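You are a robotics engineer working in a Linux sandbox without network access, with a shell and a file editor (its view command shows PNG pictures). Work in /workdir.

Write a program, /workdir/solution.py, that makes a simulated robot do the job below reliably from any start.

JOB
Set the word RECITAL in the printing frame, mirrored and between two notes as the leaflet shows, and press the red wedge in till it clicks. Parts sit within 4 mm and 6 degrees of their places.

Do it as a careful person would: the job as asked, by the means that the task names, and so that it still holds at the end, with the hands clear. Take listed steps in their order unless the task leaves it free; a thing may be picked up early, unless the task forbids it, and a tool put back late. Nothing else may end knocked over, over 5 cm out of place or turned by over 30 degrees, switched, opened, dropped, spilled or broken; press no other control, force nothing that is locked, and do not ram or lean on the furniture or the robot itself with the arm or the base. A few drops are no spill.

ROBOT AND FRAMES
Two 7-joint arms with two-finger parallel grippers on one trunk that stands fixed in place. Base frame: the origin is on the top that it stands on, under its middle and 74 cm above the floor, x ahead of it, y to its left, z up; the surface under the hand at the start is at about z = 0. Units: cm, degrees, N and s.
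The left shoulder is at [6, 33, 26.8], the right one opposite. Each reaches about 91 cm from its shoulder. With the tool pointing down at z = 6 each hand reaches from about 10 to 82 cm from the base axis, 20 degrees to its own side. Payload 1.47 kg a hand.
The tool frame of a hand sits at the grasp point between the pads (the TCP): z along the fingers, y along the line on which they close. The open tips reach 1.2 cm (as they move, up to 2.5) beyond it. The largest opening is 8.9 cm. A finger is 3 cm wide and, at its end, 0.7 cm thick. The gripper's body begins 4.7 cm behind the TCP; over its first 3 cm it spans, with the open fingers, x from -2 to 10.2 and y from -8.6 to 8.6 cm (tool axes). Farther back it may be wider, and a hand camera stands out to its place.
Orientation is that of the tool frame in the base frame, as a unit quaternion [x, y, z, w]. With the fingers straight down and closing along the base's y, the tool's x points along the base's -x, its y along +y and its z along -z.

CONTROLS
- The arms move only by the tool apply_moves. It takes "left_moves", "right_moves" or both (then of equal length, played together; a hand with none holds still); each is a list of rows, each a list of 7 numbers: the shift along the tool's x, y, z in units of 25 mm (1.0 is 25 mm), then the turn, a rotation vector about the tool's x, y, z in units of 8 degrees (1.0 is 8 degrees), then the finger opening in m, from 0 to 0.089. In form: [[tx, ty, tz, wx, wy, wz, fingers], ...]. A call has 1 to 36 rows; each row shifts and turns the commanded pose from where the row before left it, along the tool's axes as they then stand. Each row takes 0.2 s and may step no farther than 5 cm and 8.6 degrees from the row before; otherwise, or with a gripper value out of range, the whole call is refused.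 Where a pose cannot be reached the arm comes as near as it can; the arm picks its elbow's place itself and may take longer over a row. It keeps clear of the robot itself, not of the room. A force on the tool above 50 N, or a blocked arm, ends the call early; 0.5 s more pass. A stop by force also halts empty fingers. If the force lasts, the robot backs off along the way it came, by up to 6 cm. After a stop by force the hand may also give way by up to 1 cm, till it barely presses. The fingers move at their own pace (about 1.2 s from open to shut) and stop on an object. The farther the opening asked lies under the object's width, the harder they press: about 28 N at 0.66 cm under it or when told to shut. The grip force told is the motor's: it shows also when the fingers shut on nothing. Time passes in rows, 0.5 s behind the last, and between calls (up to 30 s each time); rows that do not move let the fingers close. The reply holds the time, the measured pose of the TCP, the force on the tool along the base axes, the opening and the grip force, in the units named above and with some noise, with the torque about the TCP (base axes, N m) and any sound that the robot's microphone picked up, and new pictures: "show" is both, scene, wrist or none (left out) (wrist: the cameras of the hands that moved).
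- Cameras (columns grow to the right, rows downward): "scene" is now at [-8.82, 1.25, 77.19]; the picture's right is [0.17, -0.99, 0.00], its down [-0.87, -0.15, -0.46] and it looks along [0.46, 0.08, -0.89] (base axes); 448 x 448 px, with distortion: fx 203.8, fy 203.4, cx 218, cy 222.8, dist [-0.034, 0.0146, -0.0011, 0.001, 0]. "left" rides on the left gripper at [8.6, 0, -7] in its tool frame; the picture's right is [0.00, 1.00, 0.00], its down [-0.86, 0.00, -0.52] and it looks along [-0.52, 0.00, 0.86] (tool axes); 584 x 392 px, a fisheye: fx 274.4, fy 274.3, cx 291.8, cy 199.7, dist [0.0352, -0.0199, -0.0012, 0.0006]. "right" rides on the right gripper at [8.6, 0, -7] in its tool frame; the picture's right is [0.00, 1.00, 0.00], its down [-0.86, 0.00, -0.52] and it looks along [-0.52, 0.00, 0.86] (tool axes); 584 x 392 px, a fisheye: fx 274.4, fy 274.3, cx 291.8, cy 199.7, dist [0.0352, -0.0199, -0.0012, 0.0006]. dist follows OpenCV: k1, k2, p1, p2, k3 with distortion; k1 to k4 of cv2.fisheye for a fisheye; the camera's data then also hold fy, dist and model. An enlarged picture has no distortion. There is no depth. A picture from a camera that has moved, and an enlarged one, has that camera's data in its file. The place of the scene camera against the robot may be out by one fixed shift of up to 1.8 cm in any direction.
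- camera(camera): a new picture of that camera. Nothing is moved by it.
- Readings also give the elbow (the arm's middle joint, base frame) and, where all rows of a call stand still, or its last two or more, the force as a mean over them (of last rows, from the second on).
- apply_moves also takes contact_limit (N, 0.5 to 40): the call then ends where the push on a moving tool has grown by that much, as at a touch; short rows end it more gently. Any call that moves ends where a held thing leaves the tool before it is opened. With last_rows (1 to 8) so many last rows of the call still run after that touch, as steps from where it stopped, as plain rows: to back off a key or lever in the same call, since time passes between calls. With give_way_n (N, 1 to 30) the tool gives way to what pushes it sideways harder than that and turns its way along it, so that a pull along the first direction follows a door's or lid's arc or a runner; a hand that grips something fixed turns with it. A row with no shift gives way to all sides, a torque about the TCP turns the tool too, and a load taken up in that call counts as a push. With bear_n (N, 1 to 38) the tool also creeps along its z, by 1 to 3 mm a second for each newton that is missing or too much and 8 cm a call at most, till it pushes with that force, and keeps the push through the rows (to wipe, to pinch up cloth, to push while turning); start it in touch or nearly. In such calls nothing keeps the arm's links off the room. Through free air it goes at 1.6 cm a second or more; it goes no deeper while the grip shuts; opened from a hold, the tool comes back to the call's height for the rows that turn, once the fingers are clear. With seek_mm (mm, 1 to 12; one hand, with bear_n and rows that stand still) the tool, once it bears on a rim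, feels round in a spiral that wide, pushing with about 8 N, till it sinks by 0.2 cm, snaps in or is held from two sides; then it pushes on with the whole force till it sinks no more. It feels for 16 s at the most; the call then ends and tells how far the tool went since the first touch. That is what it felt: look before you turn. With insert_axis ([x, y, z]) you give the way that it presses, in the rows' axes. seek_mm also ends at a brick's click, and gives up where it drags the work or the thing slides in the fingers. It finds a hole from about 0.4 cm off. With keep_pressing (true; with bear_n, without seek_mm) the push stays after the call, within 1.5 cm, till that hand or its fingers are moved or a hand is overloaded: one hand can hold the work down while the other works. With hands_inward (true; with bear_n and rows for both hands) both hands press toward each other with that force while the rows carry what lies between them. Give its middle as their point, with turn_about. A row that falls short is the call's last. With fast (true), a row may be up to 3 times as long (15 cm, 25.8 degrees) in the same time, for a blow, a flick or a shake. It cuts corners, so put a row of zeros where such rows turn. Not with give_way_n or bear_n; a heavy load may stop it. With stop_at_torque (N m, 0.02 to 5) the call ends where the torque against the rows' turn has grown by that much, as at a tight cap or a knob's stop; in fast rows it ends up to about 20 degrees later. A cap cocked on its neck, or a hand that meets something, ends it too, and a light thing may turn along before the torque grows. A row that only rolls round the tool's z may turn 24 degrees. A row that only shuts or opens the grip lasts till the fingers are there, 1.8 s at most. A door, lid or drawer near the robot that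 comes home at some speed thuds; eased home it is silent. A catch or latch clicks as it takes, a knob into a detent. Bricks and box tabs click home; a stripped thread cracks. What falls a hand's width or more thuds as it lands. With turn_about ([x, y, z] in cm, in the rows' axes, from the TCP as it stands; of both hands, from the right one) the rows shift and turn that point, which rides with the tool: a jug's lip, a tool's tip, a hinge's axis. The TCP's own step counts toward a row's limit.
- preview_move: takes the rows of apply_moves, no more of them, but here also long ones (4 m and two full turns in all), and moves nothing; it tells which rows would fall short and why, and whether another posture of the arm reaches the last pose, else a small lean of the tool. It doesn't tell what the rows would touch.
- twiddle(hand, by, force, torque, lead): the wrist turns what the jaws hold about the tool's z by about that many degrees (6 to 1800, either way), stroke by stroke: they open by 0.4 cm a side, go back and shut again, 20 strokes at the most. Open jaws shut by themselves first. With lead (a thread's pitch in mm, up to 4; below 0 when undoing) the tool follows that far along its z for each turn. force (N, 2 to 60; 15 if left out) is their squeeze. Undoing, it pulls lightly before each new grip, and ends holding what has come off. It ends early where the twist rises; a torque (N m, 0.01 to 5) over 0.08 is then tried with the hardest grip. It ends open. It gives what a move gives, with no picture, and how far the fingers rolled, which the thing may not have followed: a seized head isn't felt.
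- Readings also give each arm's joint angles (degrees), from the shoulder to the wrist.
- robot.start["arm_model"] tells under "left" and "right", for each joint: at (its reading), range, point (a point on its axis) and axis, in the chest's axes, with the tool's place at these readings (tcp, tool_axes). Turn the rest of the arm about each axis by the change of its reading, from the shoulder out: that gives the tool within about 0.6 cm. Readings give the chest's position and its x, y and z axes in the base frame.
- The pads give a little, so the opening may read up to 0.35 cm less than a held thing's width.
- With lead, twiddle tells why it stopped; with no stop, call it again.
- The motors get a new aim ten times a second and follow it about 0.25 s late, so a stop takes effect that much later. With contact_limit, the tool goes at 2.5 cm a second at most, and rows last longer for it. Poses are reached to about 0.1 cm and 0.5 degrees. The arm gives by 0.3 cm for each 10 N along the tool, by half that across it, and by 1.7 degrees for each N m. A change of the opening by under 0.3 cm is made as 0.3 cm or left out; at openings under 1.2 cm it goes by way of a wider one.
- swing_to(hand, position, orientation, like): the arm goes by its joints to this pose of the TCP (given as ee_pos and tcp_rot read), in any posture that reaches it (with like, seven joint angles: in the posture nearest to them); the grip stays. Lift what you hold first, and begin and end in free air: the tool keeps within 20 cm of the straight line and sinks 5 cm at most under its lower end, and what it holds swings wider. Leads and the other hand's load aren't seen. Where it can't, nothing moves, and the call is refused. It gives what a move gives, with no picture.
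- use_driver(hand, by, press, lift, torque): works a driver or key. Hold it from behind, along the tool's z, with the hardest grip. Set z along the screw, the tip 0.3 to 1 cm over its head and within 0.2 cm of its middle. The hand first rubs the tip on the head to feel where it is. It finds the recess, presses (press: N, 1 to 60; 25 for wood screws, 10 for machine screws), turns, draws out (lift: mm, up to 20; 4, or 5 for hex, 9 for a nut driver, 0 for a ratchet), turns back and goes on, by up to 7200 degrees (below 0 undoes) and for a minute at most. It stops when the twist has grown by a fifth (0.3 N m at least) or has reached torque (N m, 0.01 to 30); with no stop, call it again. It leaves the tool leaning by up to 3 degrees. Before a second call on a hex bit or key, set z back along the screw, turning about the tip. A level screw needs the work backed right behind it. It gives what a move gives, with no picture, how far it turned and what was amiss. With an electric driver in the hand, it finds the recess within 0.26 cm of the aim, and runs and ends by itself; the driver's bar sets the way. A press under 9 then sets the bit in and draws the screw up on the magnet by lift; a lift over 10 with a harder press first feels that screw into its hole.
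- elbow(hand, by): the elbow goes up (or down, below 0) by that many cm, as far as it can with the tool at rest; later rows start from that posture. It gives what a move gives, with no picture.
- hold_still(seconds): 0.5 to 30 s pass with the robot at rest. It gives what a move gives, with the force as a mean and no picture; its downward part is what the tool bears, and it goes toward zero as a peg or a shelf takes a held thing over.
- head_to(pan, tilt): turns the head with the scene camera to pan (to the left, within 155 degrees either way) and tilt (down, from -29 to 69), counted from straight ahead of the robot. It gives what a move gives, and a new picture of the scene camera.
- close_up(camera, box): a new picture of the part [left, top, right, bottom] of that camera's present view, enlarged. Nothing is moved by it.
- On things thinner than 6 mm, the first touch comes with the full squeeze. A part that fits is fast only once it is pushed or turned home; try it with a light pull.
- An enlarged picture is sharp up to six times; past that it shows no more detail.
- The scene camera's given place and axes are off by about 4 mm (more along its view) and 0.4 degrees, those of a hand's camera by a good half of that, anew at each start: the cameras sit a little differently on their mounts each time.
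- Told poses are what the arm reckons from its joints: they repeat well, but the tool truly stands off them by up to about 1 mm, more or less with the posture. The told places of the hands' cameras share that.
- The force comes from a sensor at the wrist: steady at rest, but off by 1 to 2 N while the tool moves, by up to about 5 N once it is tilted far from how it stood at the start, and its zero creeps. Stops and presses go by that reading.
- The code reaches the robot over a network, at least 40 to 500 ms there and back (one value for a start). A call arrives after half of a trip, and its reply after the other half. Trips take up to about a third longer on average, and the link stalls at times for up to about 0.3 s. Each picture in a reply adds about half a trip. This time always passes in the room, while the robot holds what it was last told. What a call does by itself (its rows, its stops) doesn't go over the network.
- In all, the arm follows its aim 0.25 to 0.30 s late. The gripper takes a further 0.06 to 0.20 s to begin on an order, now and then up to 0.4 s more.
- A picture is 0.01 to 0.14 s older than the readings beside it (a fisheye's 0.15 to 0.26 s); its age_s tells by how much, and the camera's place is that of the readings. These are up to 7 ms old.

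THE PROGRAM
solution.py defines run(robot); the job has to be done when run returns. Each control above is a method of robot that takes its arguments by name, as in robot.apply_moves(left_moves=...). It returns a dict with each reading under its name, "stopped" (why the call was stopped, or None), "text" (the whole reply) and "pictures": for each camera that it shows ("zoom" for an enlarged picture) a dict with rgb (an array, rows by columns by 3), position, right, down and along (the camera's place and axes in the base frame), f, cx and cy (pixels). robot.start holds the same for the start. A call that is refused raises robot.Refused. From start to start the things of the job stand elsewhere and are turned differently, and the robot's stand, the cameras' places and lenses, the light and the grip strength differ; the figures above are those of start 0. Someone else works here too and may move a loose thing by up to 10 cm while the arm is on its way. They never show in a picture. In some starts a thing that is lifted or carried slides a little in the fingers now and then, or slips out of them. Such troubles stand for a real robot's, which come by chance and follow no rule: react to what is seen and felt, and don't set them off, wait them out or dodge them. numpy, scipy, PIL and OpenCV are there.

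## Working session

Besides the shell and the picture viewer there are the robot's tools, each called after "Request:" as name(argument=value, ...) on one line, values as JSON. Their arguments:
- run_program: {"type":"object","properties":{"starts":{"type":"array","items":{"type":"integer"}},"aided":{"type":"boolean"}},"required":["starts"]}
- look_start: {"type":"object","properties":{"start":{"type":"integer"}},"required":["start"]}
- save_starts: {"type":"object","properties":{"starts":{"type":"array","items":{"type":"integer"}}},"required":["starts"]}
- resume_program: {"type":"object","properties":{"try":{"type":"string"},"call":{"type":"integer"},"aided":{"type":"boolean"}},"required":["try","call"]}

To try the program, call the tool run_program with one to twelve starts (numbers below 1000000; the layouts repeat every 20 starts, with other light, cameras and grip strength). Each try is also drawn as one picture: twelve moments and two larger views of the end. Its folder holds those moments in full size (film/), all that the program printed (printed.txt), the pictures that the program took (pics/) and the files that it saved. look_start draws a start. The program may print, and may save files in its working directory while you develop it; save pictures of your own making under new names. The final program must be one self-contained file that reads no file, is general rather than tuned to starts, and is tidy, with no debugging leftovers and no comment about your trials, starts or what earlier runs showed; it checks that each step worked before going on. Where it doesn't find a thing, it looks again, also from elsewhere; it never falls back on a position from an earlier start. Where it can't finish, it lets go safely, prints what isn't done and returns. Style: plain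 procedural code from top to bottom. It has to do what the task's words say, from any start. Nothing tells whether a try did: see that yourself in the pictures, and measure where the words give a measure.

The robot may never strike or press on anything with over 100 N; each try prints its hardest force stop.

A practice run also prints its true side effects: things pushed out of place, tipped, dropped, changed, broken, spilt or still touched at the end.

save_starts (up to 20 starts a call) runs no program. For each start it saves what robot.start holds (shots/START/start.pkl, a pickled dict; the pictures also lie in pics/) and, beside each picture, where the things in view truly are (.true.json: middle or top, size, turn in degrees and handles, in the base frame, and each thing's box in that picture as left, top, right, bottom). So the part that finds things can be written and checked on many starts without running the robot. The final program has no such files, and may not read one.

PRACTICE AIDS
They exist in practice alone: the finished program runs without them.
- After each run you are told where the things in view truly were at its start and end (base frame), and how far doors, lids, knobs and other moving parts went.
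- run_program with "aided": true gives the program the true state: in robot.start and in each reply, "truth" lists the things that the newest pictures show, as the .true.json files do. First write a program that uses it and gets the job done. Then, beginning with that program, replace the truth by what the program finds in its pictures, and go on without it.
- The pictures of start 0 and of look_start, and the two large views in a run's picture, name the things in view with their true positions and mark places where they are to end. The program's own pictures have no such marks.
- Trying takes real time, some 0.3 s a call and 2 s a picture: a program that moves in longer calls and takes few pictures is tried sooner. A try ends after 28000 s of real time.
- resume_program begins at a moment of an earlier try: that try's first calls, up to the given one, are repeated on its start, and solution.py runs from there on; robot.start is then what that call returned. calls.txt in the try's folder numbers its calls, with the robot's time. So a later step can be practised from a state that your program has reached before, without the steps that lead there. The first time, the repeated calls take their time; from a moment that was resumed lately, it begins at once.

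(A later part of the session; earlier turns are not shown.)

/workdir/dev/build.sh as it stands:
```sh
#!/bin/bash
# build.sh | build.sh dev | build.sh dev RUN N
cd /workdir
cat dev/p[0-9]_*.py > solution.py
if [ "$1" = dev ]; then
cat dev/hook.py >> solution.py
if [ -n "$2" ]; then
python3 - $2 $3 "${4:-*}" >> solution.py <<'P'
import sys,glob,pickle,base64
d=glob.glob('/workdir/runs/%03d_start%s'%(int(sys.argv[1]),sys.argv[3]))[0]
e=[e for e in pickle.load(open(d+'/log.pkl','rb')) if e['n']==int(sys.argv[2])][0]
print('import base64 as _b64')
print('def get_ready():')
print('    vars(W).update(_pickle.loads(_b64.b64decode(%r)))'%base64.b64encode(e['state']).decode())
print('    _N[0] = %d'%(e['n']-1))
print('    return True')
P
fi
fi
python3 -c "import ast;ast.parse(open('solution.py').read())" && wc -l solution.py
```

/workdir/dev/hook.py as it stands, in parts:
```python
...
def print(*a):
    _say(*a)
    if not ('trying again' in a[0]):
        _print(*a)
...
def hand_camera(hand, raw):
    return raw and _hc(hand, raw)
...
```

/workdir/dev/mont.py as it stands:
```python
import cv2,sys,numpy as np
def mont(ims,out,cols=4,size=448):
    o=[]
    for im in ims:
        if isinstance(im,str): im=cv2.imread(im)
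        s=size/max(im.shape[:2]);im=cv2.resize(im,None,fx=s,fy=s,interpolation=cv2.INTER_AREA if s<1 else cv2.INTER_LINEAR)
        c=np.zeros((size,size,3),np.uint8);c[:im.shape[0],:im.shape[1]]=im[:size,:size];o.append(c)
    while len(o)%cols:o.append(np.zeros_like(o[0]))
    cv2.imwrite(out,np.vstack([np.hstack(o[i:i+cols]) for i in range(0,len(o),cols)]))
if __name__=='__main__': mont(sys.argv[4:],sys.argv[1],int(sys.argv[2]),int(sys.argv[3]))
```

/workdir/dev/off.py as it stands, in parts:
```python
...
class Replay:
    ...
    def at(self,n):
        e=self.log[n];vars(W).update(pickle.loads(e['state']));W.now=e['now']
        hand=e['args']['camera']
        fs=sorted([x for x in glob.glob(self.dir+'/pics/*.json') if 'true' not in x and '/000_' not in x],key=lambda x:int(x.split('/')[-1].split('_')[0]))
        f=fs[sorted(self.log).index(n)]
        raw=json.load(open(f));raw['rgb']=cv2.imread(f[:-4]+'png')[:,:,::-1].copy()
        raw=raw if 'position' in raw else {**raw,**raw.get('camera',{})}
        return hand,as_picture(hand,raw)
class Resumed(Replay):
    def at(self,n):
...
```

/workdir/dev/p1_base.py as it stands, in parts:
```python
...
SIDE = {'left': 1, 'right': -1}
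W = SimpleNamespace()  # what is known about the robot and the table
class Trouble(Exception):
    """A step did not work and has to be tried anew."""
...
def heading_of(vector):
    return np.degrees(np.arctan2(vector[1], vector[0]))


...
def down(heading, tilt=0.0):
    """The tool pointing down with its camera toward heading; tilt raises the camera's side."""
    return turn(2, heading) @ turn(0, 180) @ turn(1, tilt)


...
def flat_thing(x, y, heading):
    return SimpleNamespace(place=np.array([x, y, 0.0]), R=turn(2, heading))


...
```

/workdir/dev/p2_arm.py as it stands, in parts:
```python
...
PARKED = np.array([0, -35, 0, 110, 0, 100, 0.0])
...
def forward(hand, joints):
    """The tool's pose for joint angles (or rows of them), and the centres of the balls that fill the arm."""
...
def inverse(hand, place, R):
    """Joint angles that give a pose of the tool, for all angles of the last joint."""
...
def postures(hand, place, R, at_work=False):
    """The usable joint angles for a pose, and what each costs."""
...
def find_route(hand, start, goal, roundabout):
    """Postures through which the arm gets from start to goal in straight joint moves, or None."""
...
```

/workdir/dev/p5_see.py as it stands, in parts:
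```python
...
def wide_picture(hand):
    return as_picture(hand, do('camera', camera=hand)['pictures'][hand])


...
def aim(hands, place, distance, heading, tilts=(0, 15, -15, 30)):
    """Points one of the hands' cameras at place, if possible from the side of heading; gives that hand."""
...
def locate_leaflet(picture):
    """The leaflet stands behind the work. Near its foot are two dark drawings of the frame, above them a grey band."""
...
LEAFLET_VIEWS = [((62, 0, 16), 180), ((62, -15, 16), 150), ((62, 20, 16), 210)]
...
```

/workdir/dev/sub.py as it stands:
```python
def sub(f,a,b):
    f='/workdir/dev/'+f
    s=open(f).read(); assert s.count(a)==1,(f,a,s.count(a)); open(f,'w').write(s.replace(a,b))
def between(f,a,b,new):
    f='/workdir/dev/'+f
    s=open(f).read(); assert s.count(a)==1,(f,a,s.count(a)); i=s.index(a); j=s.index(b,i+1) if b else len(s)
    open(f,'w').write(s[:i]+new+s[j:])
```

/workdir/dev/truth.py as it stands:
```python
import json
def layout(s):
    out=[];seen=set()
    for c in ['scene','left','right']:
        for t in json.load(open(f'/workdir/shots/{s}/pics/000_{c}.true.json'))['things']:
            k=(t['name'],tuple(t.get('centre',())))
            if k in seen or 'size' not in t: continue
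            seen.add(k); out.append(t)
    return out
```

Request:
run_program(starts=[3,6,10,11,12,13,14,16,17,18,19,28], aided=true)

```text
start 3: the program ran to its end; ended at 16 s after 9 calls; force stops 0; side effects: none; picture: runs/016_start3/film.png
truly, at the start (base frame, cm): printing frame middle [25.1, -4.1, 0.8], turned 24.0 degrees; music note block middle [32.0, 31.5, 0.9], turned 78.0 degrees; letter l block middle [33.3, -21.1, 1.5], turned -49.0 degrees; letter a block middle [25.7, 16.1, 1.8], turned 65.0 degrees; letter t block middle [16.3, 19.6, 1.2], turned -175.0 degrees; letter i block middle [38.3, 30.0, 1.5], turned 132.0 degrees; letter c block middle [22.8, -25.8, 1.8], turned -80.0 degrees; letter e block middle [21.5, -41.0, 1.1], turned 11.0 degrees; letter r block middle [40.8, 10.2, 1.8], turned 101.0 degrees; music note block middle [39.3, -36.5, 1.8], turned 165.0 degrees; red locking wedge middle [29.3, -34.5, 1.4], turned 166.0 degrees; second type board middle [34.1, -31.7, 0.3], turned -83.0 degrees; type setting leaflet middle [63.1, -6.9, 13.3], turned -88.0 degrees; letter f block middle [34.2, 15.6, 1.8], turned -95.0 degrees; first type board middle [34.6, 19.6, 0.3], turned -95.0 degrees; blue paint bottle middle [68.0, 23.1, 7.8], turned -68.0 degrees
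truly, at the end (base frame, cm): printing frame middle [25.1, -4.1, 0.8], turned 24.0 degrees; music note block middle [32.0, 31.5, 0.9], turned 78.0 degrees; letter l block middle [33.3, -21.1, 1.5], turned -49.0 degrees; letter a block middle [25.7, 16.1, 1.8], turned 65.0 degrees; letter t block middle [16.3, 19.6, 1.2], turned -175.0 degrees; letter i block middle [38.3, 30.0, 1.5], turned 132.0 degrees; letter c block middle [22.8, -25.8, 1.8], turned -80.0 degrees; letter e block middle [21.5, -41.0, 1.1], turned 11.0 degrees; letter r block middle [40.8, 10.2, 1.8], turned 101.0 degrees; music note block middle [39.3, -36.5, 1.8], turned 165.0 degrees; red locking wedge middle [29.3, -34.5, 1.4], turned 166.0 degrees
Not done: finding the work did not succeed. Still to set: ['note', 'L', 'A', 'T', 'I', 'C', 'E', 'R', 'note', 'wedge']. The wedge has clicked: False.

start 6: the program ran to its end; ended at 19 s after 9 calls; force stops 0; side effects: none; picture: runs/016_start6/film.png
truly, at the start (base frame, cm): printing frame middle [23.9, -5.1, 0.8], turned 95.0 degrees; music note block middle [30.1, 29.5, 1.8], turned 173.0 degrees; letter l block middle [39.9, -26.8, 1.8], turned -59.0 degrees; letter a block middle [38.0, 16.1, 1.8], turned -68.0 degrees; letter t block middle [17.2, 26.7, 1.8], turned -153.0 degrees; letter i block middle [35.5, 21.3, 1.8], turned -162.0 degrees; letter c block middle [21.1, -33.4, 1.8], turned -23.0 degrees; letter e block middle [34.5, -31.5, 1.8], turned -10.0 degrees; letter r block middle [24.6, 19.8, 1.8], turned 165.0 degrees; music note block middle [40.8, -19.3, 0.9], turned 33.0 degrees; red locking wedge middle [28.2, -22.7, 1.3], turned 97.0 degrees; second type board middle [31.0, -32.4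, 0.3], turned -83.0 degrees; type setting leaflet middle [59.1, -16.6, 13.3], turned -92.0 degrees; letter f block middle [30.4, 19.1, 1.8], turned -74.0 degrees; first type board middle [29.3, 22.9, 0.3], turned -74.0 degrees; blue paint bottle middle [63.0, 23.1, 7.8], turned -68.0 degrees
truly, at the end (base frame, cm): printing frame middle [23.9, -5.1, 0.8], turned 95.0 degrees; music note block middle [30.1, 29.5, 1.8], turned 173.0 degrees; letter l block middle [39.9, -26.8, 1.8], turned -59.0 degrees; letter a block middle [38.0, 16.1, 1.8], turned -68.0 degrees; letter t block middle [17.2, 26.7, 1.8], turned -153.0 degrees; letter i block middle [35.5, 21.3, 1.8], turned -162.0 degrees; letter c block middle [21.1, -33.4, 1.8], turned -23.0 degrees; letter e block middle [34.5, -31.5, 1.8], turned -10.0 degrees; letter r block middle [24.6, 19.8, 1.8], turned 165.0 degrees; music note block middle [40.8, -19.3, 0.9], turned 33.0 degrees; red locking wedge middle [28.2, -22.7, 1.3], turned 97.0 degrees
Not done: finding the work did not succeed. Still to set: ['note', 'L', 'A', 'T', 'I', 'C', 'E', 'R', 'note', 'wedge']. The wedge has clicked: False.

start 10: the program ran to its end; ended at 18 s after 9 calls; force stops 0; side effects: none; picture: runs/016_start10/film.png
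truly, at the start (base frame, cm): printing frame middle [27.9, -6.3, 0.8], turned 149.0 degrees; music note block middle [37.0, 21.7, 1.8], turned 149.0 degrees; letter l block middle [36.7, -37.0, 1.8], turned 139.0 degrees; letter a block middle [45.0, 17.0, 1.7], turned -140.0 degrees; letter t block middle [16.0, 22.1, 1.2], turned -103.0 degrees; letter i block middle [45.3, 29.5, 1.6], turned 80.0 degrees; letter c block middle [42.6, -21.2, 1.8], turned -131.0 degrees; letter e block middle [45.0, -36.5, 1.7], turned 93.0 degrees; letter r block middle [21.4, 13.6, 1.5], turned 86.0 degrees; music note block middle [25.6, -24.3, 1.8], turned 173.0 degrees; red locking wedge middle [26.1, -32.5, 2.3], turned -87.0 degrees; type setting leaflet middle [61.1, -8.6, 13.3], turned -90.0 degrees; second type board middle [33.1, -28.2, 0.3], turned -87.0 degrees; letter f block middle [33.5, 16.5, 1.8], turned -90.0 degrees; first type board middle [33.5, 20.5, 0.3], turned -90.0 degrees; blue paint bottle middle [68.0, 23.1, 7.8], turned -68.0 degrees
truly, at the end (base frame, cm): printing frame middle [27.9, -6.3, 0.8], turned 149.0 degrees; music note block middle [37.0, 21.7, 1.8], turned 149.0 degrees; letter l block middle [36.7, -37.0, 1.8], turned 139.0 degrees; letter a block middle [45.0, 17.0, 1.7], turned -140.0 degrees; letter t block middle [16.0, 22.1, 1.2], turned -103.0 degrees; letter i block middle [45.3, 29.5, 1.6], turned 80.0 degrees; letter c block middle [42.6, -21.2, 1.8], turned -131.0 degrees; letter e block middle [45.0, -36.5, 1.7], turned 93.0 degrees; letter r block middle [21.4, 13.6, 1.5], turned 86.0 degrees; music note block middle [25.6, -24.3, 1.8], turned 173.0 degrees; red locking wedge middle [26.1, -32.5, 2.3], turned -87.0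 degrees
Not done: finding the work did not succeed. Still to set: ['note', 'L', 'A', 'T', 'I', 'C', 'E', 'R', 'note', 'wedge']. The wedge has clicked: False.

start 11: the program ran to its end; ended at 19 s after 9 calls; force stops 0; side effects: none; picture: runs/016_start11/film.png
truly, at the start (base frame, cm): printing frame middle [27.2, -3.5, 0.8], turned 55.0 degrees; music note block middle [29.4, 27.4, 1.8], turned -16.0 degrees; letter l block middle [26.6, -26.1, 1.8], turned 171.0 degrees; letter a block middle [43.8, 18.2, 1.8], turned 11.0 degrees; letter t block middle [16.8, 21.1, 1.2], turned -13.0 degrees; letter i block middle [30.4, 12.6, 1.8], turned -48.0 degrees; letter c block middle [39.2, -21.5, 1.8], turned 162.0 degrees; letter e block middle [33.1, -41.0, 1.2], turned 39.0 degrees; letter r block middle [22.2, 11.5, 1.6], turned -20.0 degrees; music note block middle [44.5, -29.2, 1.8], turned -176.0 degrees; red locking wedge middle [28.7, -32.9, 1.4], turned -161.0 degrees; type setting leaflet middle [59.4, -4.6, 13.3], turned -93.0 degrees; letter f block middle [33.7, 16.9, 1.8], turned -87.0 degrees; first type board middle [33.5, 20.8, 0.3], turned -87.0 degrees; blue paint bottle middle [68.0, 23.1, 7.8], turned -68.0 degrees; second type board middle [34.4, -27.2, 0.3], turned -87.0 degrees
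truly, at the end (base frame, cm): printing frame middle [27.2, -3.5, 0.8], turned 55.0 degrees; music note block middle [29.4, 27.4, 1.8], turned -16.0 degrees; letter l block middle [26.6, -26.1, 1.8], turned 171.0 degrees; letter a block middle [43.8, 18.2, 1.8], turned 11.0 degrees; letter t block middle [16.8, 21.1, 1.2], turned -13.0 degrees; letter i block middle [30.4, 12.6, 1.8], turned -48.0 degrees; letter c block middle [39.2, -21.5, 1.8], turned 162.0 degrees; letter e block middle [33.1, -41.0, 1.2], turned 39.0 degrees; letter r block middle [22.2, 11.5, 1.6], turned -20.0 degrees; music note block middle [44.5, -29.2, 1.8], turned -176.0 degrees; red locking wedge middle [28.7, -32.9, 1.4], turned -161.0 degrees
Not done: finding the work did not succeed. Still to set: ['note', 'L', 'A', 'T', 'I', 'C', 'E', 'R', 'note', 'wedge']. The wedge has clicked: False.

start 12: the program ran to its end; ended at 16 s after 9 calls; force stops 0; side effects: none; picture: runs/016_start12/film.png
truly, at the start (base frame, cm): printing frame middle [20.3, -8.9, 0.8], turned 125.0 degrees; music note block middle [36.0, 6.1, 1.8], turned -112.0 degrees; letter l block middle [32.7, -44.4, 1.8], turned -6.0 degrees; letter a block middle [40.6, 12.2, 1.5], turned 175.0 degrees; letter t block middle [6.8, 20.9, 1.2], turned -63.0 degrees; letter i block middle [33.3, 23.4, 1.8], turned -70.0 degrees; letter c block middle [27.6, -25.0, 1.6], turned 146.0 degrees; letter e block middle [25.9, -37.9, 1.8], turned 98.0 degrees; letter r block middle [19.4, 8.7, 1.8], turned -70.0 degrees; music note block middle [19.6, -24.7, 1.6], turned -18.0 degrees; red locking wedge middle [25.1, -32.6, 1.4], turned 77.0 degrees; type setting leaflet middle [54.8, -16.4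, 13.3], turned -87.0 degrees; blue paint bottle middle [63.0, 18.1, 7.8], turned -68.0 degrees; second type board middle [28.1, -35.2, 0.3], turned -93.0 degrees; letter f block middle [28.5, 11.5, 1.8], turned -90.0 degrees; first type board middle [28.5, 15.5, 0.3], turned -90.0 degrees
truly, at the end (base frame, cm): printing frame middle [20.3, -8.9, 0.8], turned 125.0 degrees; music note block middle [36.0, 6.1, 1.8], turned -112.0 degrees; letter l block middle [32.7, -44.4, 1.8], turned -6.0 degrees; letter a block middle [40.6, 12.2, 1.5], turned 175.0 degrees; letter t block middle [6.8, 20.9, 1.2], turned -63.0 degrees; letter i block middle [33.3, 23.4, 1.8], turned -70.0 degrees; letter c block middle [27.6, -25.0, 1.6], turned 146.0 degrees; letter e block middle [25.9, -37.9, 1.8], turned 98.0 degrees; letter r block middle [19.4, 8.7, 1.8], turned -70.0 degrees; music note block middle [19.6, -24.7, 1.6], turned -18.0 degrees; red locking wedge middle [25.1, -32.6, 1.4], turned 77.0 degrees
Not done: finding the work did not succeed. Still to set: ['note', 'L', 'A', 'T', 'I', 'C', 'E', 'R', 'note', 'wedge']. The wedge has clicked: False.

start 13: the program ran to its end; ended at 16 s after 9 calls; force stops 0; side effects: none; picture: runs/016_start13/film.png
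truly, at the start (base frame, cm): printing frame middle [25.1, -3.1, 0.8], turned -30.0 degrees; music note block middle [33.2, 35.9, 1.8], turned 124.0 degrees; letter l block middle [37.1, -33.1, 1.8], turned -18.0 degrees; letter a block middle [43.7, 30.5, 1.8], turned -141.0 degrees; letter t block middle [26.7, 30.1, 1.8], turned 15.0 degrees; letter i block middle [29.1, 16.2, 1.5], turned -137.0 degrees; letter c block middle [25.1, -15.7, 1.8], turned -123.0 degrees; letter e block middle [20.9, -34.2, 1.2], turned -2.0 degrees; letter r block middle [34.5, 15.2, 1.5], turned -30.0 degrees; music note block middle [45.2, -23.8, 1.5], turned -111.0 degrees; red locking wedge middle [28.6, -27.2, 1.4], turned 150.0 degrees; type setting leaflet middle [62.0, -7.7, 13.3], turned -96.0 degrees; second type board middle [33.0, -24.1, 0.3], turned -86.0 degrees; letter f block middle [36.1, 22.7, 1.8], turned -89.0 degrees; first type board middle [36.0, 26.7, 0.3], turned -89.0 degrees; blue paint bottle middle [68.0, 28.1, 7.8], turned -68.0 degrees
truly, at the end (base frame, cm): printing frame middle [25.1, -3.1, 0.8], turned -30.0 degrees; music note block middle [33.2, 35.9, 1.8], turned 124.0 degrees; letter l block middle [37.1, -33.1, 1.8], turned -18.0 degrees; letter a block middle [43.7, 30.5, 1.8], turned -141.0 degrees; letter t block middle [26.7, 30.1, 1.8], turned 15.0 degrees; letter i block middle [29.1, 16.2, 1.5], turned -137.0 degrees; letter c block middle [25.1, -15.7, 1.8], turned -123.0 degrees; letter e block middle [20.9, -34.2, 1.2], turned -2.0 degrees; letter r block middle [34.5, 15.2, 1.5], turned -30.0 degrees; music note block middle [45.2, -23.8, 1.5], turned -111.0 degrees; red locking wedge middle [28.6, -27.2, 1.4], turned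 150.0 degrees
Not done: finding the work did not succeed. Still to set: ['note', 'L', 'A', 'T', 'I', 'C', 'E', 'R', 'note', 'wedge']. The wedge has clicked: False.

start 14: the program ran to its end; ended at 22 s after 13 calls; force stops 0; side effects: none; picture: runs/016_start14/film.png
truly, at the start (base frame, cm): printing frame middle [20.2, -6.5, 0.8], turned -134.0 degrees; music note block middle [23.0, 24.9, 1.8], turned -23.0 degrees; letter l block middle [19.1, -22.6, 1.8], turned -65.0 degrees; letter a block middle [38.4, 22.2, 1.8], turned 17.0 degrees; letter t block middle [17.9, 24.0, 1.8], turned 71.0 degrees; letter i block middle [34.2, 9.8, 1.5], turned -142.0 degrees; letter c block middle [32.5, -32.0, 1.8], turned -129.0 degrees; letter e block middle [38.3, -30.3, 1.8], turned -49.0 degrees; letter r block middle [16.9, 9.6, 1.5], turned 101.0 degrees; music note block middle [32.2, -23.1, 1.8], turned 130.0 degrees; red locking wedge middle [24.0, -32.5, 1.4], turned -91.0 degrees; type setting leaflet middle [59.3, -9.4, 13.3], turned -88.0 degrees; orange jotter middle [56.5, -61.5, 1.8], turned -95.0 degrees; black jotter middle [56.5, -61.5, 0.6], turned -87.0 degrees; second type board middle [29.6, -30.9, 0.3], turned -84.0 degrees; letter f block middle [28.5, 16.5, 1.8], turned -90.0 degrees
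truly, at the end (base frame, cm): printing frame middle [20.2, -6.5, 0.8], turned -134.0 degrees; music note block middle [23.0, 24.9, 1.8], turned -23.0 degrees; letter l block middle [19.1, -22.6, 1.8], turned -65.0 degrees; letter a block middle [38.4, 22.2, 1.8], turned 17.0 degrees; letter t block middle [17.9, 24.0, 1.8], turned 71.0 degrees; letter i block middle [34.2, 9.8, 1.5], turned -142.0 degrees; letter c block middle [32.5, -32.0, 1.8], turned -129.0 degrees; letter e block middle [38.3, -30.3, 1.8], turned -49.0 degrees; letter r block middle [16.9, 9.6, 1.5], turned 101.0 degrees; music note block middle [32.2, -23.1, 1.8], turned 130.0 degrees; red locking wedge middle [24.0, -32.5, 1.4], turned -91.0 degrees
Not done: finding the work did not succeed. Still to set: ['note', 'L', 'A', 'T', 'I', 'C', 'E', 'R', 'note', 'wedge']. The wedge has clicked: False.

start 16: the program ran to its end; ended at 17 s after 9 calls; force stops 0; side effects: none; picture: runs/016_start16/film.png
truly, at the start (base frame, cm): printing frame middle [21.0, -4.5, 0.8], turned -54.0 degrees; music note block middle [34.2, 13.0, 1.8], turned 131.0 degrees; letter l block middle [35.1, -40.4, 1.6], turned 115.0 degrees; letter a block middle [35.5, 22.4, 1.8], turned -28.0 degrees; letter t block middle [18.0, 27.4, 1.8], turned 148.0 degrees; letter i block middle [26.8, 28.3, 1.8], turned 100.0 degrees; letter c block middle [17.6, -25.6, 1.8], turned 46.0 degrees; letter e block middle [39.2, -29.9, 1.8], turned -90.0 degrees; letter r block middle [18.4, 14.2, 1.6], turned -106.0 degrees; music note block middle [28.5, -24.9, 1.8], turned -109.0 degrees; red locking wedge middle [27.4, -19.9, 1.3], turned 88.0 degrees; second type board middle [28.3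, -30.0, 0.3], turned -92.0 degrees; type setting leaflet middle [58.0, -6.8, 13.3], turned -86.0 degrees; letter f block middle [29.9, 16.8, 1.8], turned -83.0 degrees; first type board middle [29.4, 20.8, 0.3], turned -83.0 degrees; blue paint bottle middle [63.0, 23.1, 7.8], turned -68.0 degrees
truly, at the end (base frame, cm): printing frame middle [21.0, -4.5, 0.8], turned -54.0 degrees; music note block middle [34.2, 13.0, 1.8], turned 131.0 degrees; letter l block middle [35.1, -40.4, 1.6], turned 115.0 degrees; letter a block middle [35.5, 22.4, 1.8], turned -28.0 degrees; letter t block middle [18.0, 27.4, 1.8], turned 148.0 degrees; letter i block middle [26.8, 28.3, 1.8], turned 100.0 degrees; letter c block middle [17.6, -25.6, 1.8], turned 46.0 degrees; letter e block middle [39.2, -29.9, 1.8], turned -90.0 degrees; letter r block middle [18.4, 14.2, 1.6], turned -106.0 degrees; music note block middle [28.5, -24.9, 1.8], turned -109.0 degrees; red locking wedge middle [27.4, -19.9, 1.3], turned 88.0 degrees
Not done: finding the work did not succeed. Still to set: ['note', 'L', 'A', 'T', 'I', 'C', 'E', 'R', 'note', 'wedge']. The wedge has clicked: False.

start 17: the program ran to its end; ended at 17 s after 9 calls; force stops 0; side effects: none; picture: runs/016_start17/film.png
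truly, at the start (base frame, cm): printing frame middle [25.3, -3.3, 0.8], turned -8.0 degrees; music note block middle [26.9, 11.4, 1.8], turned -68.0 degrees; letter l block middle [44.3, -21.2, 1.8], turned 165.0 degrees; letter a block middle [30.7, 30.8, 1.6], turned -70.0 degrees; letter t block middle [11.6, 20.1, 1.2], turned -59.0 degrees; letter i block middle [33.0, 11.6, 1.8], turned -80.0 degrees; letter c block middle [34.6, -20.2, 1.8], turned -115.0 degrees; letter e block middle [41.5, -33.5, 1.8], turned -174.0 degrees; letter r block middle [43.5, 17.3, 1.8], turned 117.0 degrees; music note block middle [26.8, -26.5, 1.8], turned -107.0 degrees; red locking wedge middle [29.0, -31.9, 1.4], turned 87.0 degrees; second type board middle [34.0, -27.9, 0.3], turned -94.0 degrees; type setting leaflet middle [60.7, -11.6, 13.3], turned -99.0 degrees; letter f block middle [33.5, 16.5, 1.8], turned -90.0 degrees; first type board middle [33.5, 20.5, 0.3], turned -90.0 degrees; blue paint bottle middle [68.0, 23.1, 7.8], turned -68.0 degrees
truly, at the end (base frame, cm): printing frame middle [25.3, -3.3, 0.8], turned -8.0 degrees; music note block middle [26.9, 11.4, 1.8], turned -68.0 degrees; letter l block middle [44.3, -21.2, 1.8], turned 165.0 degrees; letter a block middle [30.7, 30.8, 1.6], turned -70.0 degrees; letter t block middle [11.6, 20.1, 1.2], turned -59.0 degrees; letter i block middle [33.0, 11.6, 1.8], turned -80.0 degrees; letter c block middle [34.6, -20.2, 1.8], turned -115.0 degrees; letter e block middle [41.5, -33.5, 1.8], turned -174.0 degrees; letter r block middle [43.5, 17.3, 1.8], turned 117.0 degrees; music note block middle [26.8, -26.5, 1.8], turned -107.0 degrees; red locking wedge middle [29.0, -31.9, 1.4], turned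 87.0 degrees
Not done: finding the work did not succeed. Still to set: ['note', 'L', 'A', 'T', 'I', 'C', 'E', 'R', 'note', 'wedge']. The wedge has clicked: False.

start 18: the program ran to its end; ended at 18 s after 10 calls; force stops 0; side effects: none; picture: runs/016_start18/film.png
truly, at the start (base frame, cm): printing frame middle [23.1, 0.3, 0.8], turned 128.0 degrees; music note block middle [39.3, 34.1, 1.7], turned 134.0 degrees; letter l block middle [18.2, -16.5, 1.6], turned -168.0 degrees; letter a block middle [38.4, 23.6, 1.8], turned -102.0 degrees; letter t block middle [17.6, 29.3, 1.6], turned 78.0 degrees; letter i block middle [31.3, 33.3, 1.8], turned -70.0 degrees; letter c block middle [39.3, -29.0, 1.8], turned -33.0 degrees; letter e block middle [19.6, -24.8, 1.8], turned -168.0 degrees; letter r block middle [20.1, 18.3, 1.8], turned 30.0 degrees; music note block middle [36.3, -34.9, 1.8], turned -41.0 degrees; red locking wedge middle [24.3, -15.7, 1.2], turned 92.0 degrees; second type board middle [29.8, -26.2, 0.3], turned -88.0 degrees; type setting leaflet middle [54.4, -0.5, 13.3], turned -86.0 degrees; letter f block middle [28.5, 21.0, 1.8], turned -95.0 degrees; first type board middle [28.9, 25.0, 0.3], turned -95.0 degrees; blue paint bottle middle [63.0, 28.1, 7.8], turned -68.0 degrees
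truly, at the end (base frame, cm): printing frame middle [23.1, 0.3, 0.8], turned 128.0 degrees; music note block middle [39.3, 34.1, 1.7], turned 134.0 degrees; letter l block middle [18.2, -16.5, 1.6], turned -168.0 degrees; letter a block middle [38.4, 23.6, 1.8], turned -102.0 degrees; letter t block middle [17.6, 29.3, 1.6], turned 78.0 degrees; letter i block middle [31.3, 33.3, 1.8], turned -70.0 degrees; letter c block middle [39.3, -29.0, 1.8], turned -33.0 degrees; letter e block middle [19.6, -24.8, 1.8], turned -168.0 degrees; letter r block middle [20.1, 18.3, 1.8], turned 30.0 degrees; music note block middle [36.3, -34.9, 1.8], turned -41.0 degrees; red locking wedge middle [24.3, -15.7, 1.2], turned 92.0 degrees
Not done: finding the work did not succeed. Still to set: ['note', 'L', 'A', 'T', 'I', 'C', 'E', 'R', 'note', 'wedge']. The wedge has clicked: False.

start 19: the program ran to its end; ended at 24 s after 14 calls; force stops 0; side effects: none; picture: runs/016_start19/film.png
truly, at the start (base frame, cm): printing frame middle [22.7, 15.0, 0.8], turned -168.0 degrees; music note block middle [29.5, 36.7, 1.8], turned -43.0 degrees; letter l block middle [28.3, -10.1, 1.8], turned -123.0 degrees; letter a block middle [17.5, 35.5, 1.7], turned 28.0 degrees; letter t block middle [6.3, 57.6, 1.2], turned -91.0 degrees; letter i block middle [37.7, 52.7, 1.8], turned 148.0 degrees; letter c block middle [29.0, 3.6, 1.8], turned -108.0 degrees; letter e block middle [37.7, -4.1, 1.8], turned 156.0 degrees; letter r block middle [23.2, 37.2, 1.8], turned -173.0 degrees; music note block middle [20.7, -13.4, 1.8], turned 122.0 degrees; red locking wedge middle [20.9, -3.7, 1.4], turned 178.0 degrees; type setting leaflet middle [54.3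, 14.0, 13.3], turned -83.0 degrees; second type board middle [28.5, -5.5, 0.3], turned -90.0 degrees; first type board middle [28.5, 45.5, 0.3], turned -90.0 degrees
truly, at the end (base frame, cm): printing frame middle [22.7, 15.0, 0.8], turned -168.0 degrees; music note block middle [29.5, 36.7, 1.8], turned -43.0 degrees; letter l block middle [28.3, -10.1, 1.8], turned -123.0 degrees; letter a block middle [17.5, 35.5, 1.7], turned 28.0 degrees; letter t block middle [6.3, 57.6, 1.2], turned -91.0 degrees; letter i block middle [37.7, 52.7, 1.8], turned 148.0 degrees; letter c block middle [29.0, 3.6, 1.8], turned -108.0 degrees; letter e block middle [37.7, -4.1, 1.8], turned 156.0 degrees; letter r block middle [23.2, 37.2, 1.8], turned -173.0 degrees; music note block middle [20.7, -13.4, 1.8], turned 122.0 degrees; red locking wedge middle [20.9, -3.7, 1.4], turned 178.0 degrees; closet door middle [-2.3, -51.6, 31.7], slid to 88.0 (shut 0.0, open 88.0)
truly, parts that move: closet door slides from 0 (shut) to 880 (open) mm: 880 at the start, 880 to 880 on the way, 880 at the end
Not done: finding the work did not succeed. Still to set: ['note', 'L', 'A', 'T', 'I', 'C', 'E', 'R', 'note', 'wedge']. The wedge has clicked: False.

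start 28: the program ran to its end; ended at 19 s after 9 calls; force stops 0; side effects: none; picture: runs/016_start28/film.png
truly, at the start (base frame, cm): printing frame middle [26.0, 19.0, 0.8], turned -88.0 degrees; music note block middle [37.1, 34.0, 0.9], turned -81.0 degrees; letter l block middle [33.1, 0.1, 1.8], turned 76.0 degrees; letter a block middle [36.7, 45.2, 1.8], turned 59.0 degrees; letter t block middle [6.3, 50.5, 1.2], turned 152.0 degrees; letter i block middle [35.3, 52.0, 1.8], turned 38.0 degrees; letter c block middle [20.0, -10.7, 1.8], turned 142.0 degrees; letter e block middle [41.0, -2.7, 1.4], turned -171.0 degrees; letter r block middle [17.9, 35.3, 1.6], turned 100.0 degrees; music note block middle [37.5, -11.6, 1.8], turned -54.0 degrees; red locking wedge middle [19.7, -4.9, 1.4], turned -174.0 degrees; type setting leaflet middle [57.4, 21.5, 13.3], turned -87.0 degrees; second type board middle [28.5, -5.5, 0.3], turned -90.0 degrees; letter f block middle [28.5, 41.5, 1.8], turned -90.0 degrees; first type board middle [28.5, 45.5, 0.3], turned -90.0 degrees; yellow paint bottle middle [61.8, 56.3, 7.8], turned -82.0 degrees
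truly, at the end (base frame, cm): printing frame middle [26.0, 19.0, 0.8], turned -88.0 degrees; music note block middle [37.1, 34.0, 0.9], turned -81.0 degrees; letter l block middle [33.1, 0.1, 1.8], turned 76.0 degrees; letter a block middle [36.7, 45.2, 1.8], turned 59.0 degrees; letter t block middle [6.3, 50.5, 1.2], turned 152.0 degrees; letter i block middle [35.3, 52.0, 1.8], turned 38.0 degrees; letter c block middle [20.0, -10.7, 1.8], turned 142.0 degrees; letter e block middle [41.0, -2.7, 1.4], turned -171.0 degrees; letter r block middle [17.9, 35.3, 1.6], turned 100.0 degrees; music note block middle [37.5, -11.6, 1.8], turned -54.0 degrees; red locking wedge middle [19.7, -4.9, 1.4], turned -174.0 degrees; closet door middle [-2.3, -51.6, 31.7], slid to 88.0 (shut 0.0, open 88.0)
truly, parts that move: closet door slides from 0 (shut) to 880 (open) mm: 880 at the start, 880 to 880 on the way, 880 at the end
Not done: finding the work did not succeed. Still to set: ['note', 'L', 'A', 'T', 'I', 'C', 'E', 'R', 'note', 'wedge']. The wedge has clicked: False.
```

```bash
cd /workdir && cat runs/016_start3/diag.txt; cat > v/a.py <<'E'
exec(open('/workdir/dev/off.py').read())
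st=pickle.load(open('shots/3/start.pkl','rb'))
vars(W).update(now=dict(st),refused=[],leaflet=None,middle=0.0)
W.cameras={h:hand_camera(h,st['pictures'][h]) for h in SIDE}
W.now['left_joint angles']=PARKED
for place,heading in LEAFLET_VIEWS:
  for dist in (40,44,48,52):
    place=np.array(place);res=[]
    for tilt in (0,10,20,-10):
        R,camera=down(heading,tilt),W.cameras['left']
        p=place-R@(camera.place+dist*camera.axes[2])
        j=inverse('left',p,R)
        res.append((tilt,p.round(),len(j),len(postures('left',p,R)[0])))
    print(place,heading,dist,res)
E
python3 v/a.py | sed 's/array//g'
```

```text
[9 16] finding the work: no camera can look there; trying again
[9 16] finding the work: no camera can look there; trying again
[9 16] finding the work: no camera can look there; trying again
[9 16] Not done: finding the work did not succeed. Still to set: ['note', 'L', 'A', 'T', 'I', 'C', 'E', 'R', 'note', 'wedge']. The wedge has clicked: False.
[9 16] real time 11
[62  0 16] 180 40 [(0, ([50., -0., 43.]), 20, 20), (10, ([55., -0., 45.]), 0, 0), (20, ([60., -0., 46.]), 0, 0), (-10, ([46., -0., 41.]), 28, 28)]
[62  0 16] 180 44 [(0, ([48., -0., 47.]), 19, 19), (10, ([53., -0., 49.]), 0, 0), (20, ([59., -0., 49.]), 0, 0), (-10, ([43., -0., 44.]), 27, 27)]
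[62  0 16] 180 48 [(0, ([46., -0., 50.]), 0, 0), (10, ([52., -0., 52.]), 0, 0), (20, ([58., -0., 53.]), 0, 0), (-10, ([40., -0., 47.]), 24, 24)]
[62  0 16] 180 52 [(0, ([44., -0., 53.]), 0, 0), (10, ([51., -0., 56.]), 0, 0), (20, ([58., -0., 57.]), 0, 0), (-10, ([38., -0., 50.]), 20, 20)]
[ 62 -15  16] 150 40 [(0, ([52., -9., 43.]), 0, 0), (10, ([ 56., -11.,  45.]), 0, 0), (20, ([ 60., -14.,  46.]), 0, 0), (-10, ([48., -7., 41.]), 17, 16)]
[ 62 -15  16] 150 44 [(0, ([50., -8., 47.]), 0, 0), (10, ([ 55., -11.,  49.]), 0, 0), (20, ([ 60., -14.,  49.]), 0, 0), (-10, ([45., -5., 44.]), 16, 16)]
[ 62 -15  16] 150 48 [(0, ([48., -7., 50.]), 0, 0), (10, ([ 53., -10.,  52.]), 0, 0), (20, ([ 59., -13.,  53.]), 0, 0), (-10, ([43., -4., 47.]), 17, 17)]
[ 62 -15  16] 150 52 [(0, ([46., -6., 53.]), 0, 0), (10, ([52., -9., 56.]), 0, 0), (20, ([ 58., -13.,  57.]), 0, 0), (-10, ([41., -3., 50.]), 16, 16)]
[62 20 16] 210 40 [(0, ([52., 14., 43.]), 32, 32), (10, ([56., 16., 45.]), 13, 13), (20, ([60., 19., 46.]), 0, 0), (-10, ([48., 12., 41.]), 27, 27)]
[62 20 16] 210 44 [(0, ([50., 13., 47.]), 28, 28), (10, ([55., 16., 49.]), 0, 0), (20, ([60., 19., 49.]), 0, 0), (-10, ([45., 10., 44.]), 27, 27)]
[62 20 16] 210 48 [(0, ([48., 12., 50.]), 25, 25), (10, ([53., 15., 52.]), 0, 0), (20, ([59., 18., 53.]), 0, 0), (-10, ([43.,  9., 47.]), 27, 26)]
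[62 20 16] 210 52 [(0, ([46., 11., 53.]), 19, 19), (10, ([52., 14., 56.]), 0, 0), (20, ([58., 18., 57.]), 0, 0), (-10, ([41.,  8., 50.]), 26, 26)]
```

```bash
cd /workdir && cat > v/a.py <<'E'
exec(open('/workdir/dev/off.py').read())
ims=[]
for run,s in [(12,0),(13,1),(13,2),(14,3),(14,4),(14,5),(14,6),(14,7),(14,8),(14,9),(14,15)]:
    R=Replay(run,s);n=min(R.log)
    h,p=R.at(n)
    l=locate_leaflet(p)
    t=[t for t in layout(s) if 'leaflet' in t['name']][0]
    print(s,n,p.place,l and (l.place,round(heading_of(l.R[:,0]),1),round(l.score,2)),t['centre'],t['yaw'])
    ims.append(p.rgb[:,:,::-1])
cv2.imwrite('v/a.png',np.vstack([np.hstack([ims[0],ims[1]]),np.hstack([ims[8],ims[10]])]))
E
python3 v/a.py | sed 's/array//g'
```

```text
0 331 [  7.28 -23.67  32.49] (([55.24, -4.78,  0.  ]), np.float64(-89.0), np.float64(0.3)) [54.9, -4.9, 13.3] -91.0
1 13 [17.26  4.93 48.55] (([ 52.84, -21.84,   0.  ]), np.float64(-87.3), np.float64(0.52)) [52.6, -21.8, 13.3] -87.0
2 12 [17.28  5.12 48.53] (([60.4 , -9.04,  0.  ]), np.float64(-100.7), np.float64(0.32)) [60.2, -8.2, 13.3] -102.0
3 12 [17.29  4.96 48.45] (([62.98, -7.44,  0.  ]), np.float64(-87.7), np.float64(0.33)) [63.1, -6.9, 13.3] -88.0
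4 12 [17.19  5.07 48.43] (([ 61.47, -17.4 ,   0.  ]), np.float64(-83.0), np.float64(0.38)) [61.1, -17.4, 13.3] -82.0
5 12 [17.27  4.98 48.5 ] (([ 54.62, -11.71,   0.  ]), np.float64(-90.0), np.float64(0.51)) [54.6, -11.9, 13.3] -90.0
6 12 [17.25  5.04 48.48] (([ 59.69, -17.13,   0.  ]), np.float64(-93.3), np.float64(0.43)) [59.1, -16.6, 13.3] -92.0
7 12 [17.25  5.   48.5 ] (([ 62.71, -12.96,   0.  ]), np.float64(-94.0), np.float64(0.44)) [62.3, -12.8, 13.3] -94.0
8 12 [17.22  5.06 48.43] (([57.91, 21.09,  0.  ]), np.float64(-87.0), np.float64(0.37)) [57.4, 21.5, 13.3] -87.0
9 12 [17.25  4.88 48.48] (([61.56, -9.04,  0.  ]), np.float64(-91.7), np.float64(0.36)) [60.9, -8.1, 13.3] -91.0
15 13 [17.28  4.9  48.5 ] (([60.13,  4.29,  0.  ]), np.float64(-95.3), np.float64(0.39)) [60.0, 5.0, 13.3] -93.0
```

View /workdir/v/a.png

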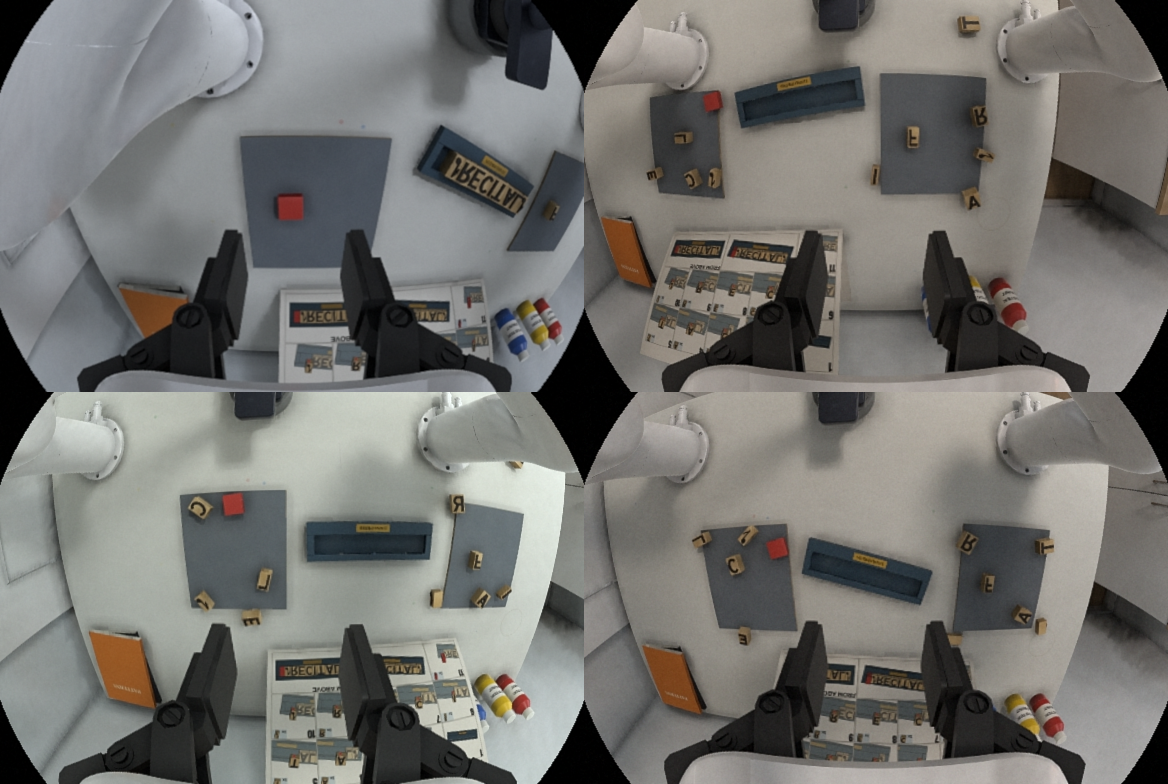

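```bash
cd /workdir && python3 - <<'E'
import sys; sys.path.insert(0,'dev')
from sub import *
between('p5_see.py',"OVERVIEWS = [","def find_layout",'''# Where the camera is aimed, from which side, and with what tilt of the hand.
OVERVIEWS = [((36, 5, 0), 180, 10), ((36, -12, 0), 150, 10), ((36, 20, 0), 210, 10), ((28, 0, 0), 90, 10)]
LEAFLET_VIEWS = [((62, 0, 14), 180, -12), ((62, -15, 14), 150, -12), ((62, 20, 14), 210, -12)]


def search(hand, locator, views, name):
    """Looks down from high up, from one view after the other, until a thing is found."""
    for place, heading, tilt in views:
        aim([hand], np.array(place), 52 - place[2] / 2, heading, [tilt])
        thing = locator(wide_picture(hand))
        if thing:
            return thing
    raise Trouble(f'the {name} was not found')


''')
E
cat > v/a.py <<'E'
exec(open('/workdir/dev/off.py').read())
st=pickle.load(open('shots/3/start.pkl','rb'))
vars(W).update(now=dict(st),refused=[],leaflet=None,middle=0.0)
W.cameras={h:hand_camera(h,st['pictures'][h]) for h in SIDE}
for h in SIDE: W.now[h+'_joint angles']=PARKED
def travel(hand,j): print('   ',hand,j.round(),forward(hand,j)[0].round(),len(find_route(hand,PARKED,j,False)))
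for place,heading,tilt in LEAFLET_VIEWS: aim(['left'],np.array(place),52-place[2]/2,heading,[tilt])
W.leaflet=flat_thing(53,-10,-90)
for W.middle in (0,20,-10):
  for h in SIDE:
    for place,heading,tilt in OVERVIEWS: aim([h],np.array(place),52-place[2]/2,heading,[tilt])
E
python3 v/a.py; dev/build.sh dev
```

```text
    left [  49.   -4.   -1.   93.   -9.   83. -132.] [41. -0. 42.] 1
    left [  17.    4.   30.   85.   -6.   80. -162.] [44. -5. 42.] 1
    left [  23.   -9.   13.   97.   -9.   87. -114.] [44. 10. 42.] 1
    left [  39.  -21.    9.  108.   11.   99. -132.] [25.  5. 40.] 1
    left [  76.    3.  -17.   84.    6.  102. -150.] [26. -6. 40.] 1
    left [  29.  -34.    4.  119.   11.  100. -117.] [26. 14. 40.] 1
    left [ 29. -26.  15. 111.  -1. 100. 132.] [28. 11. 40.] 1
    right [  25.   -6.   31.   93.   11.   97. -123.] [24.  5. 40.] 1
    right [  32.  -25.   10.  112.   14.   96. -108.] [26. -6. 40.] 1
    right [  51.   20.   18.   63.    0.  106. -141.] [26. 14. 40.] 1
    right [ 36.  -3.  24.  94.   6.  80. -30.] [28. 12. 40.] 1
    left [  39.  -21.    9.  108.   11.   99. -132.] [25.  5. 40.] 1
    left [  76.    3.  -17.   84.    6.  102. -150.] [26. -6. 40.] 1
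    left [  29.  -34.    4.  119.   11.  100. -117.] [26. 14. 40.] 1
    left [ 29. -26.  15. 111.  -1. 100. 132.] [28. 11. 40.] 1
    right [  25.   -6.   31.   93.   11.   97. -123.] [24.  5. 40.] 1
    right [   7.  -29.   27.  111.   22.   99. -117.] [26. -6. 40.] 1
    right [  51.   20.   18.   63.    0.  106. -141.] [26. 14. 40.] 1
    right [ 36.  -3.  24.  94.   6.  80. -30.] [28. 12. 40.] 1
    left [  39.  -21.    9.  108.   11.   99. -132.] [25.  5. 40.] 1
    left [  76.    3.  -17.   84.    6.  102. -150.] [26. -6. 40.] 1
    left [  29.  -34.    4.  119.   11.  100. -117.] [26. 14. 40.] 1
    left [ 29. -26.  15. 111.  -1. 100. 132.] [28. 11. 40.] 1
    right [  25.   -6.   31.   93.   11.   97. -123.] [24.  5. 40.] 1
    right [  32.  -25.   10.  112.   14.   96. -108.] [26. -6. 40.] 1
    right [  51.   20.   18.   63.    0.  106. -141.] [26. 14. 40.] 1
    right [ 36.  -3.  24.  94.   6.  80. -30.] [28. 12. 40.] 1
1687 solution.py
```

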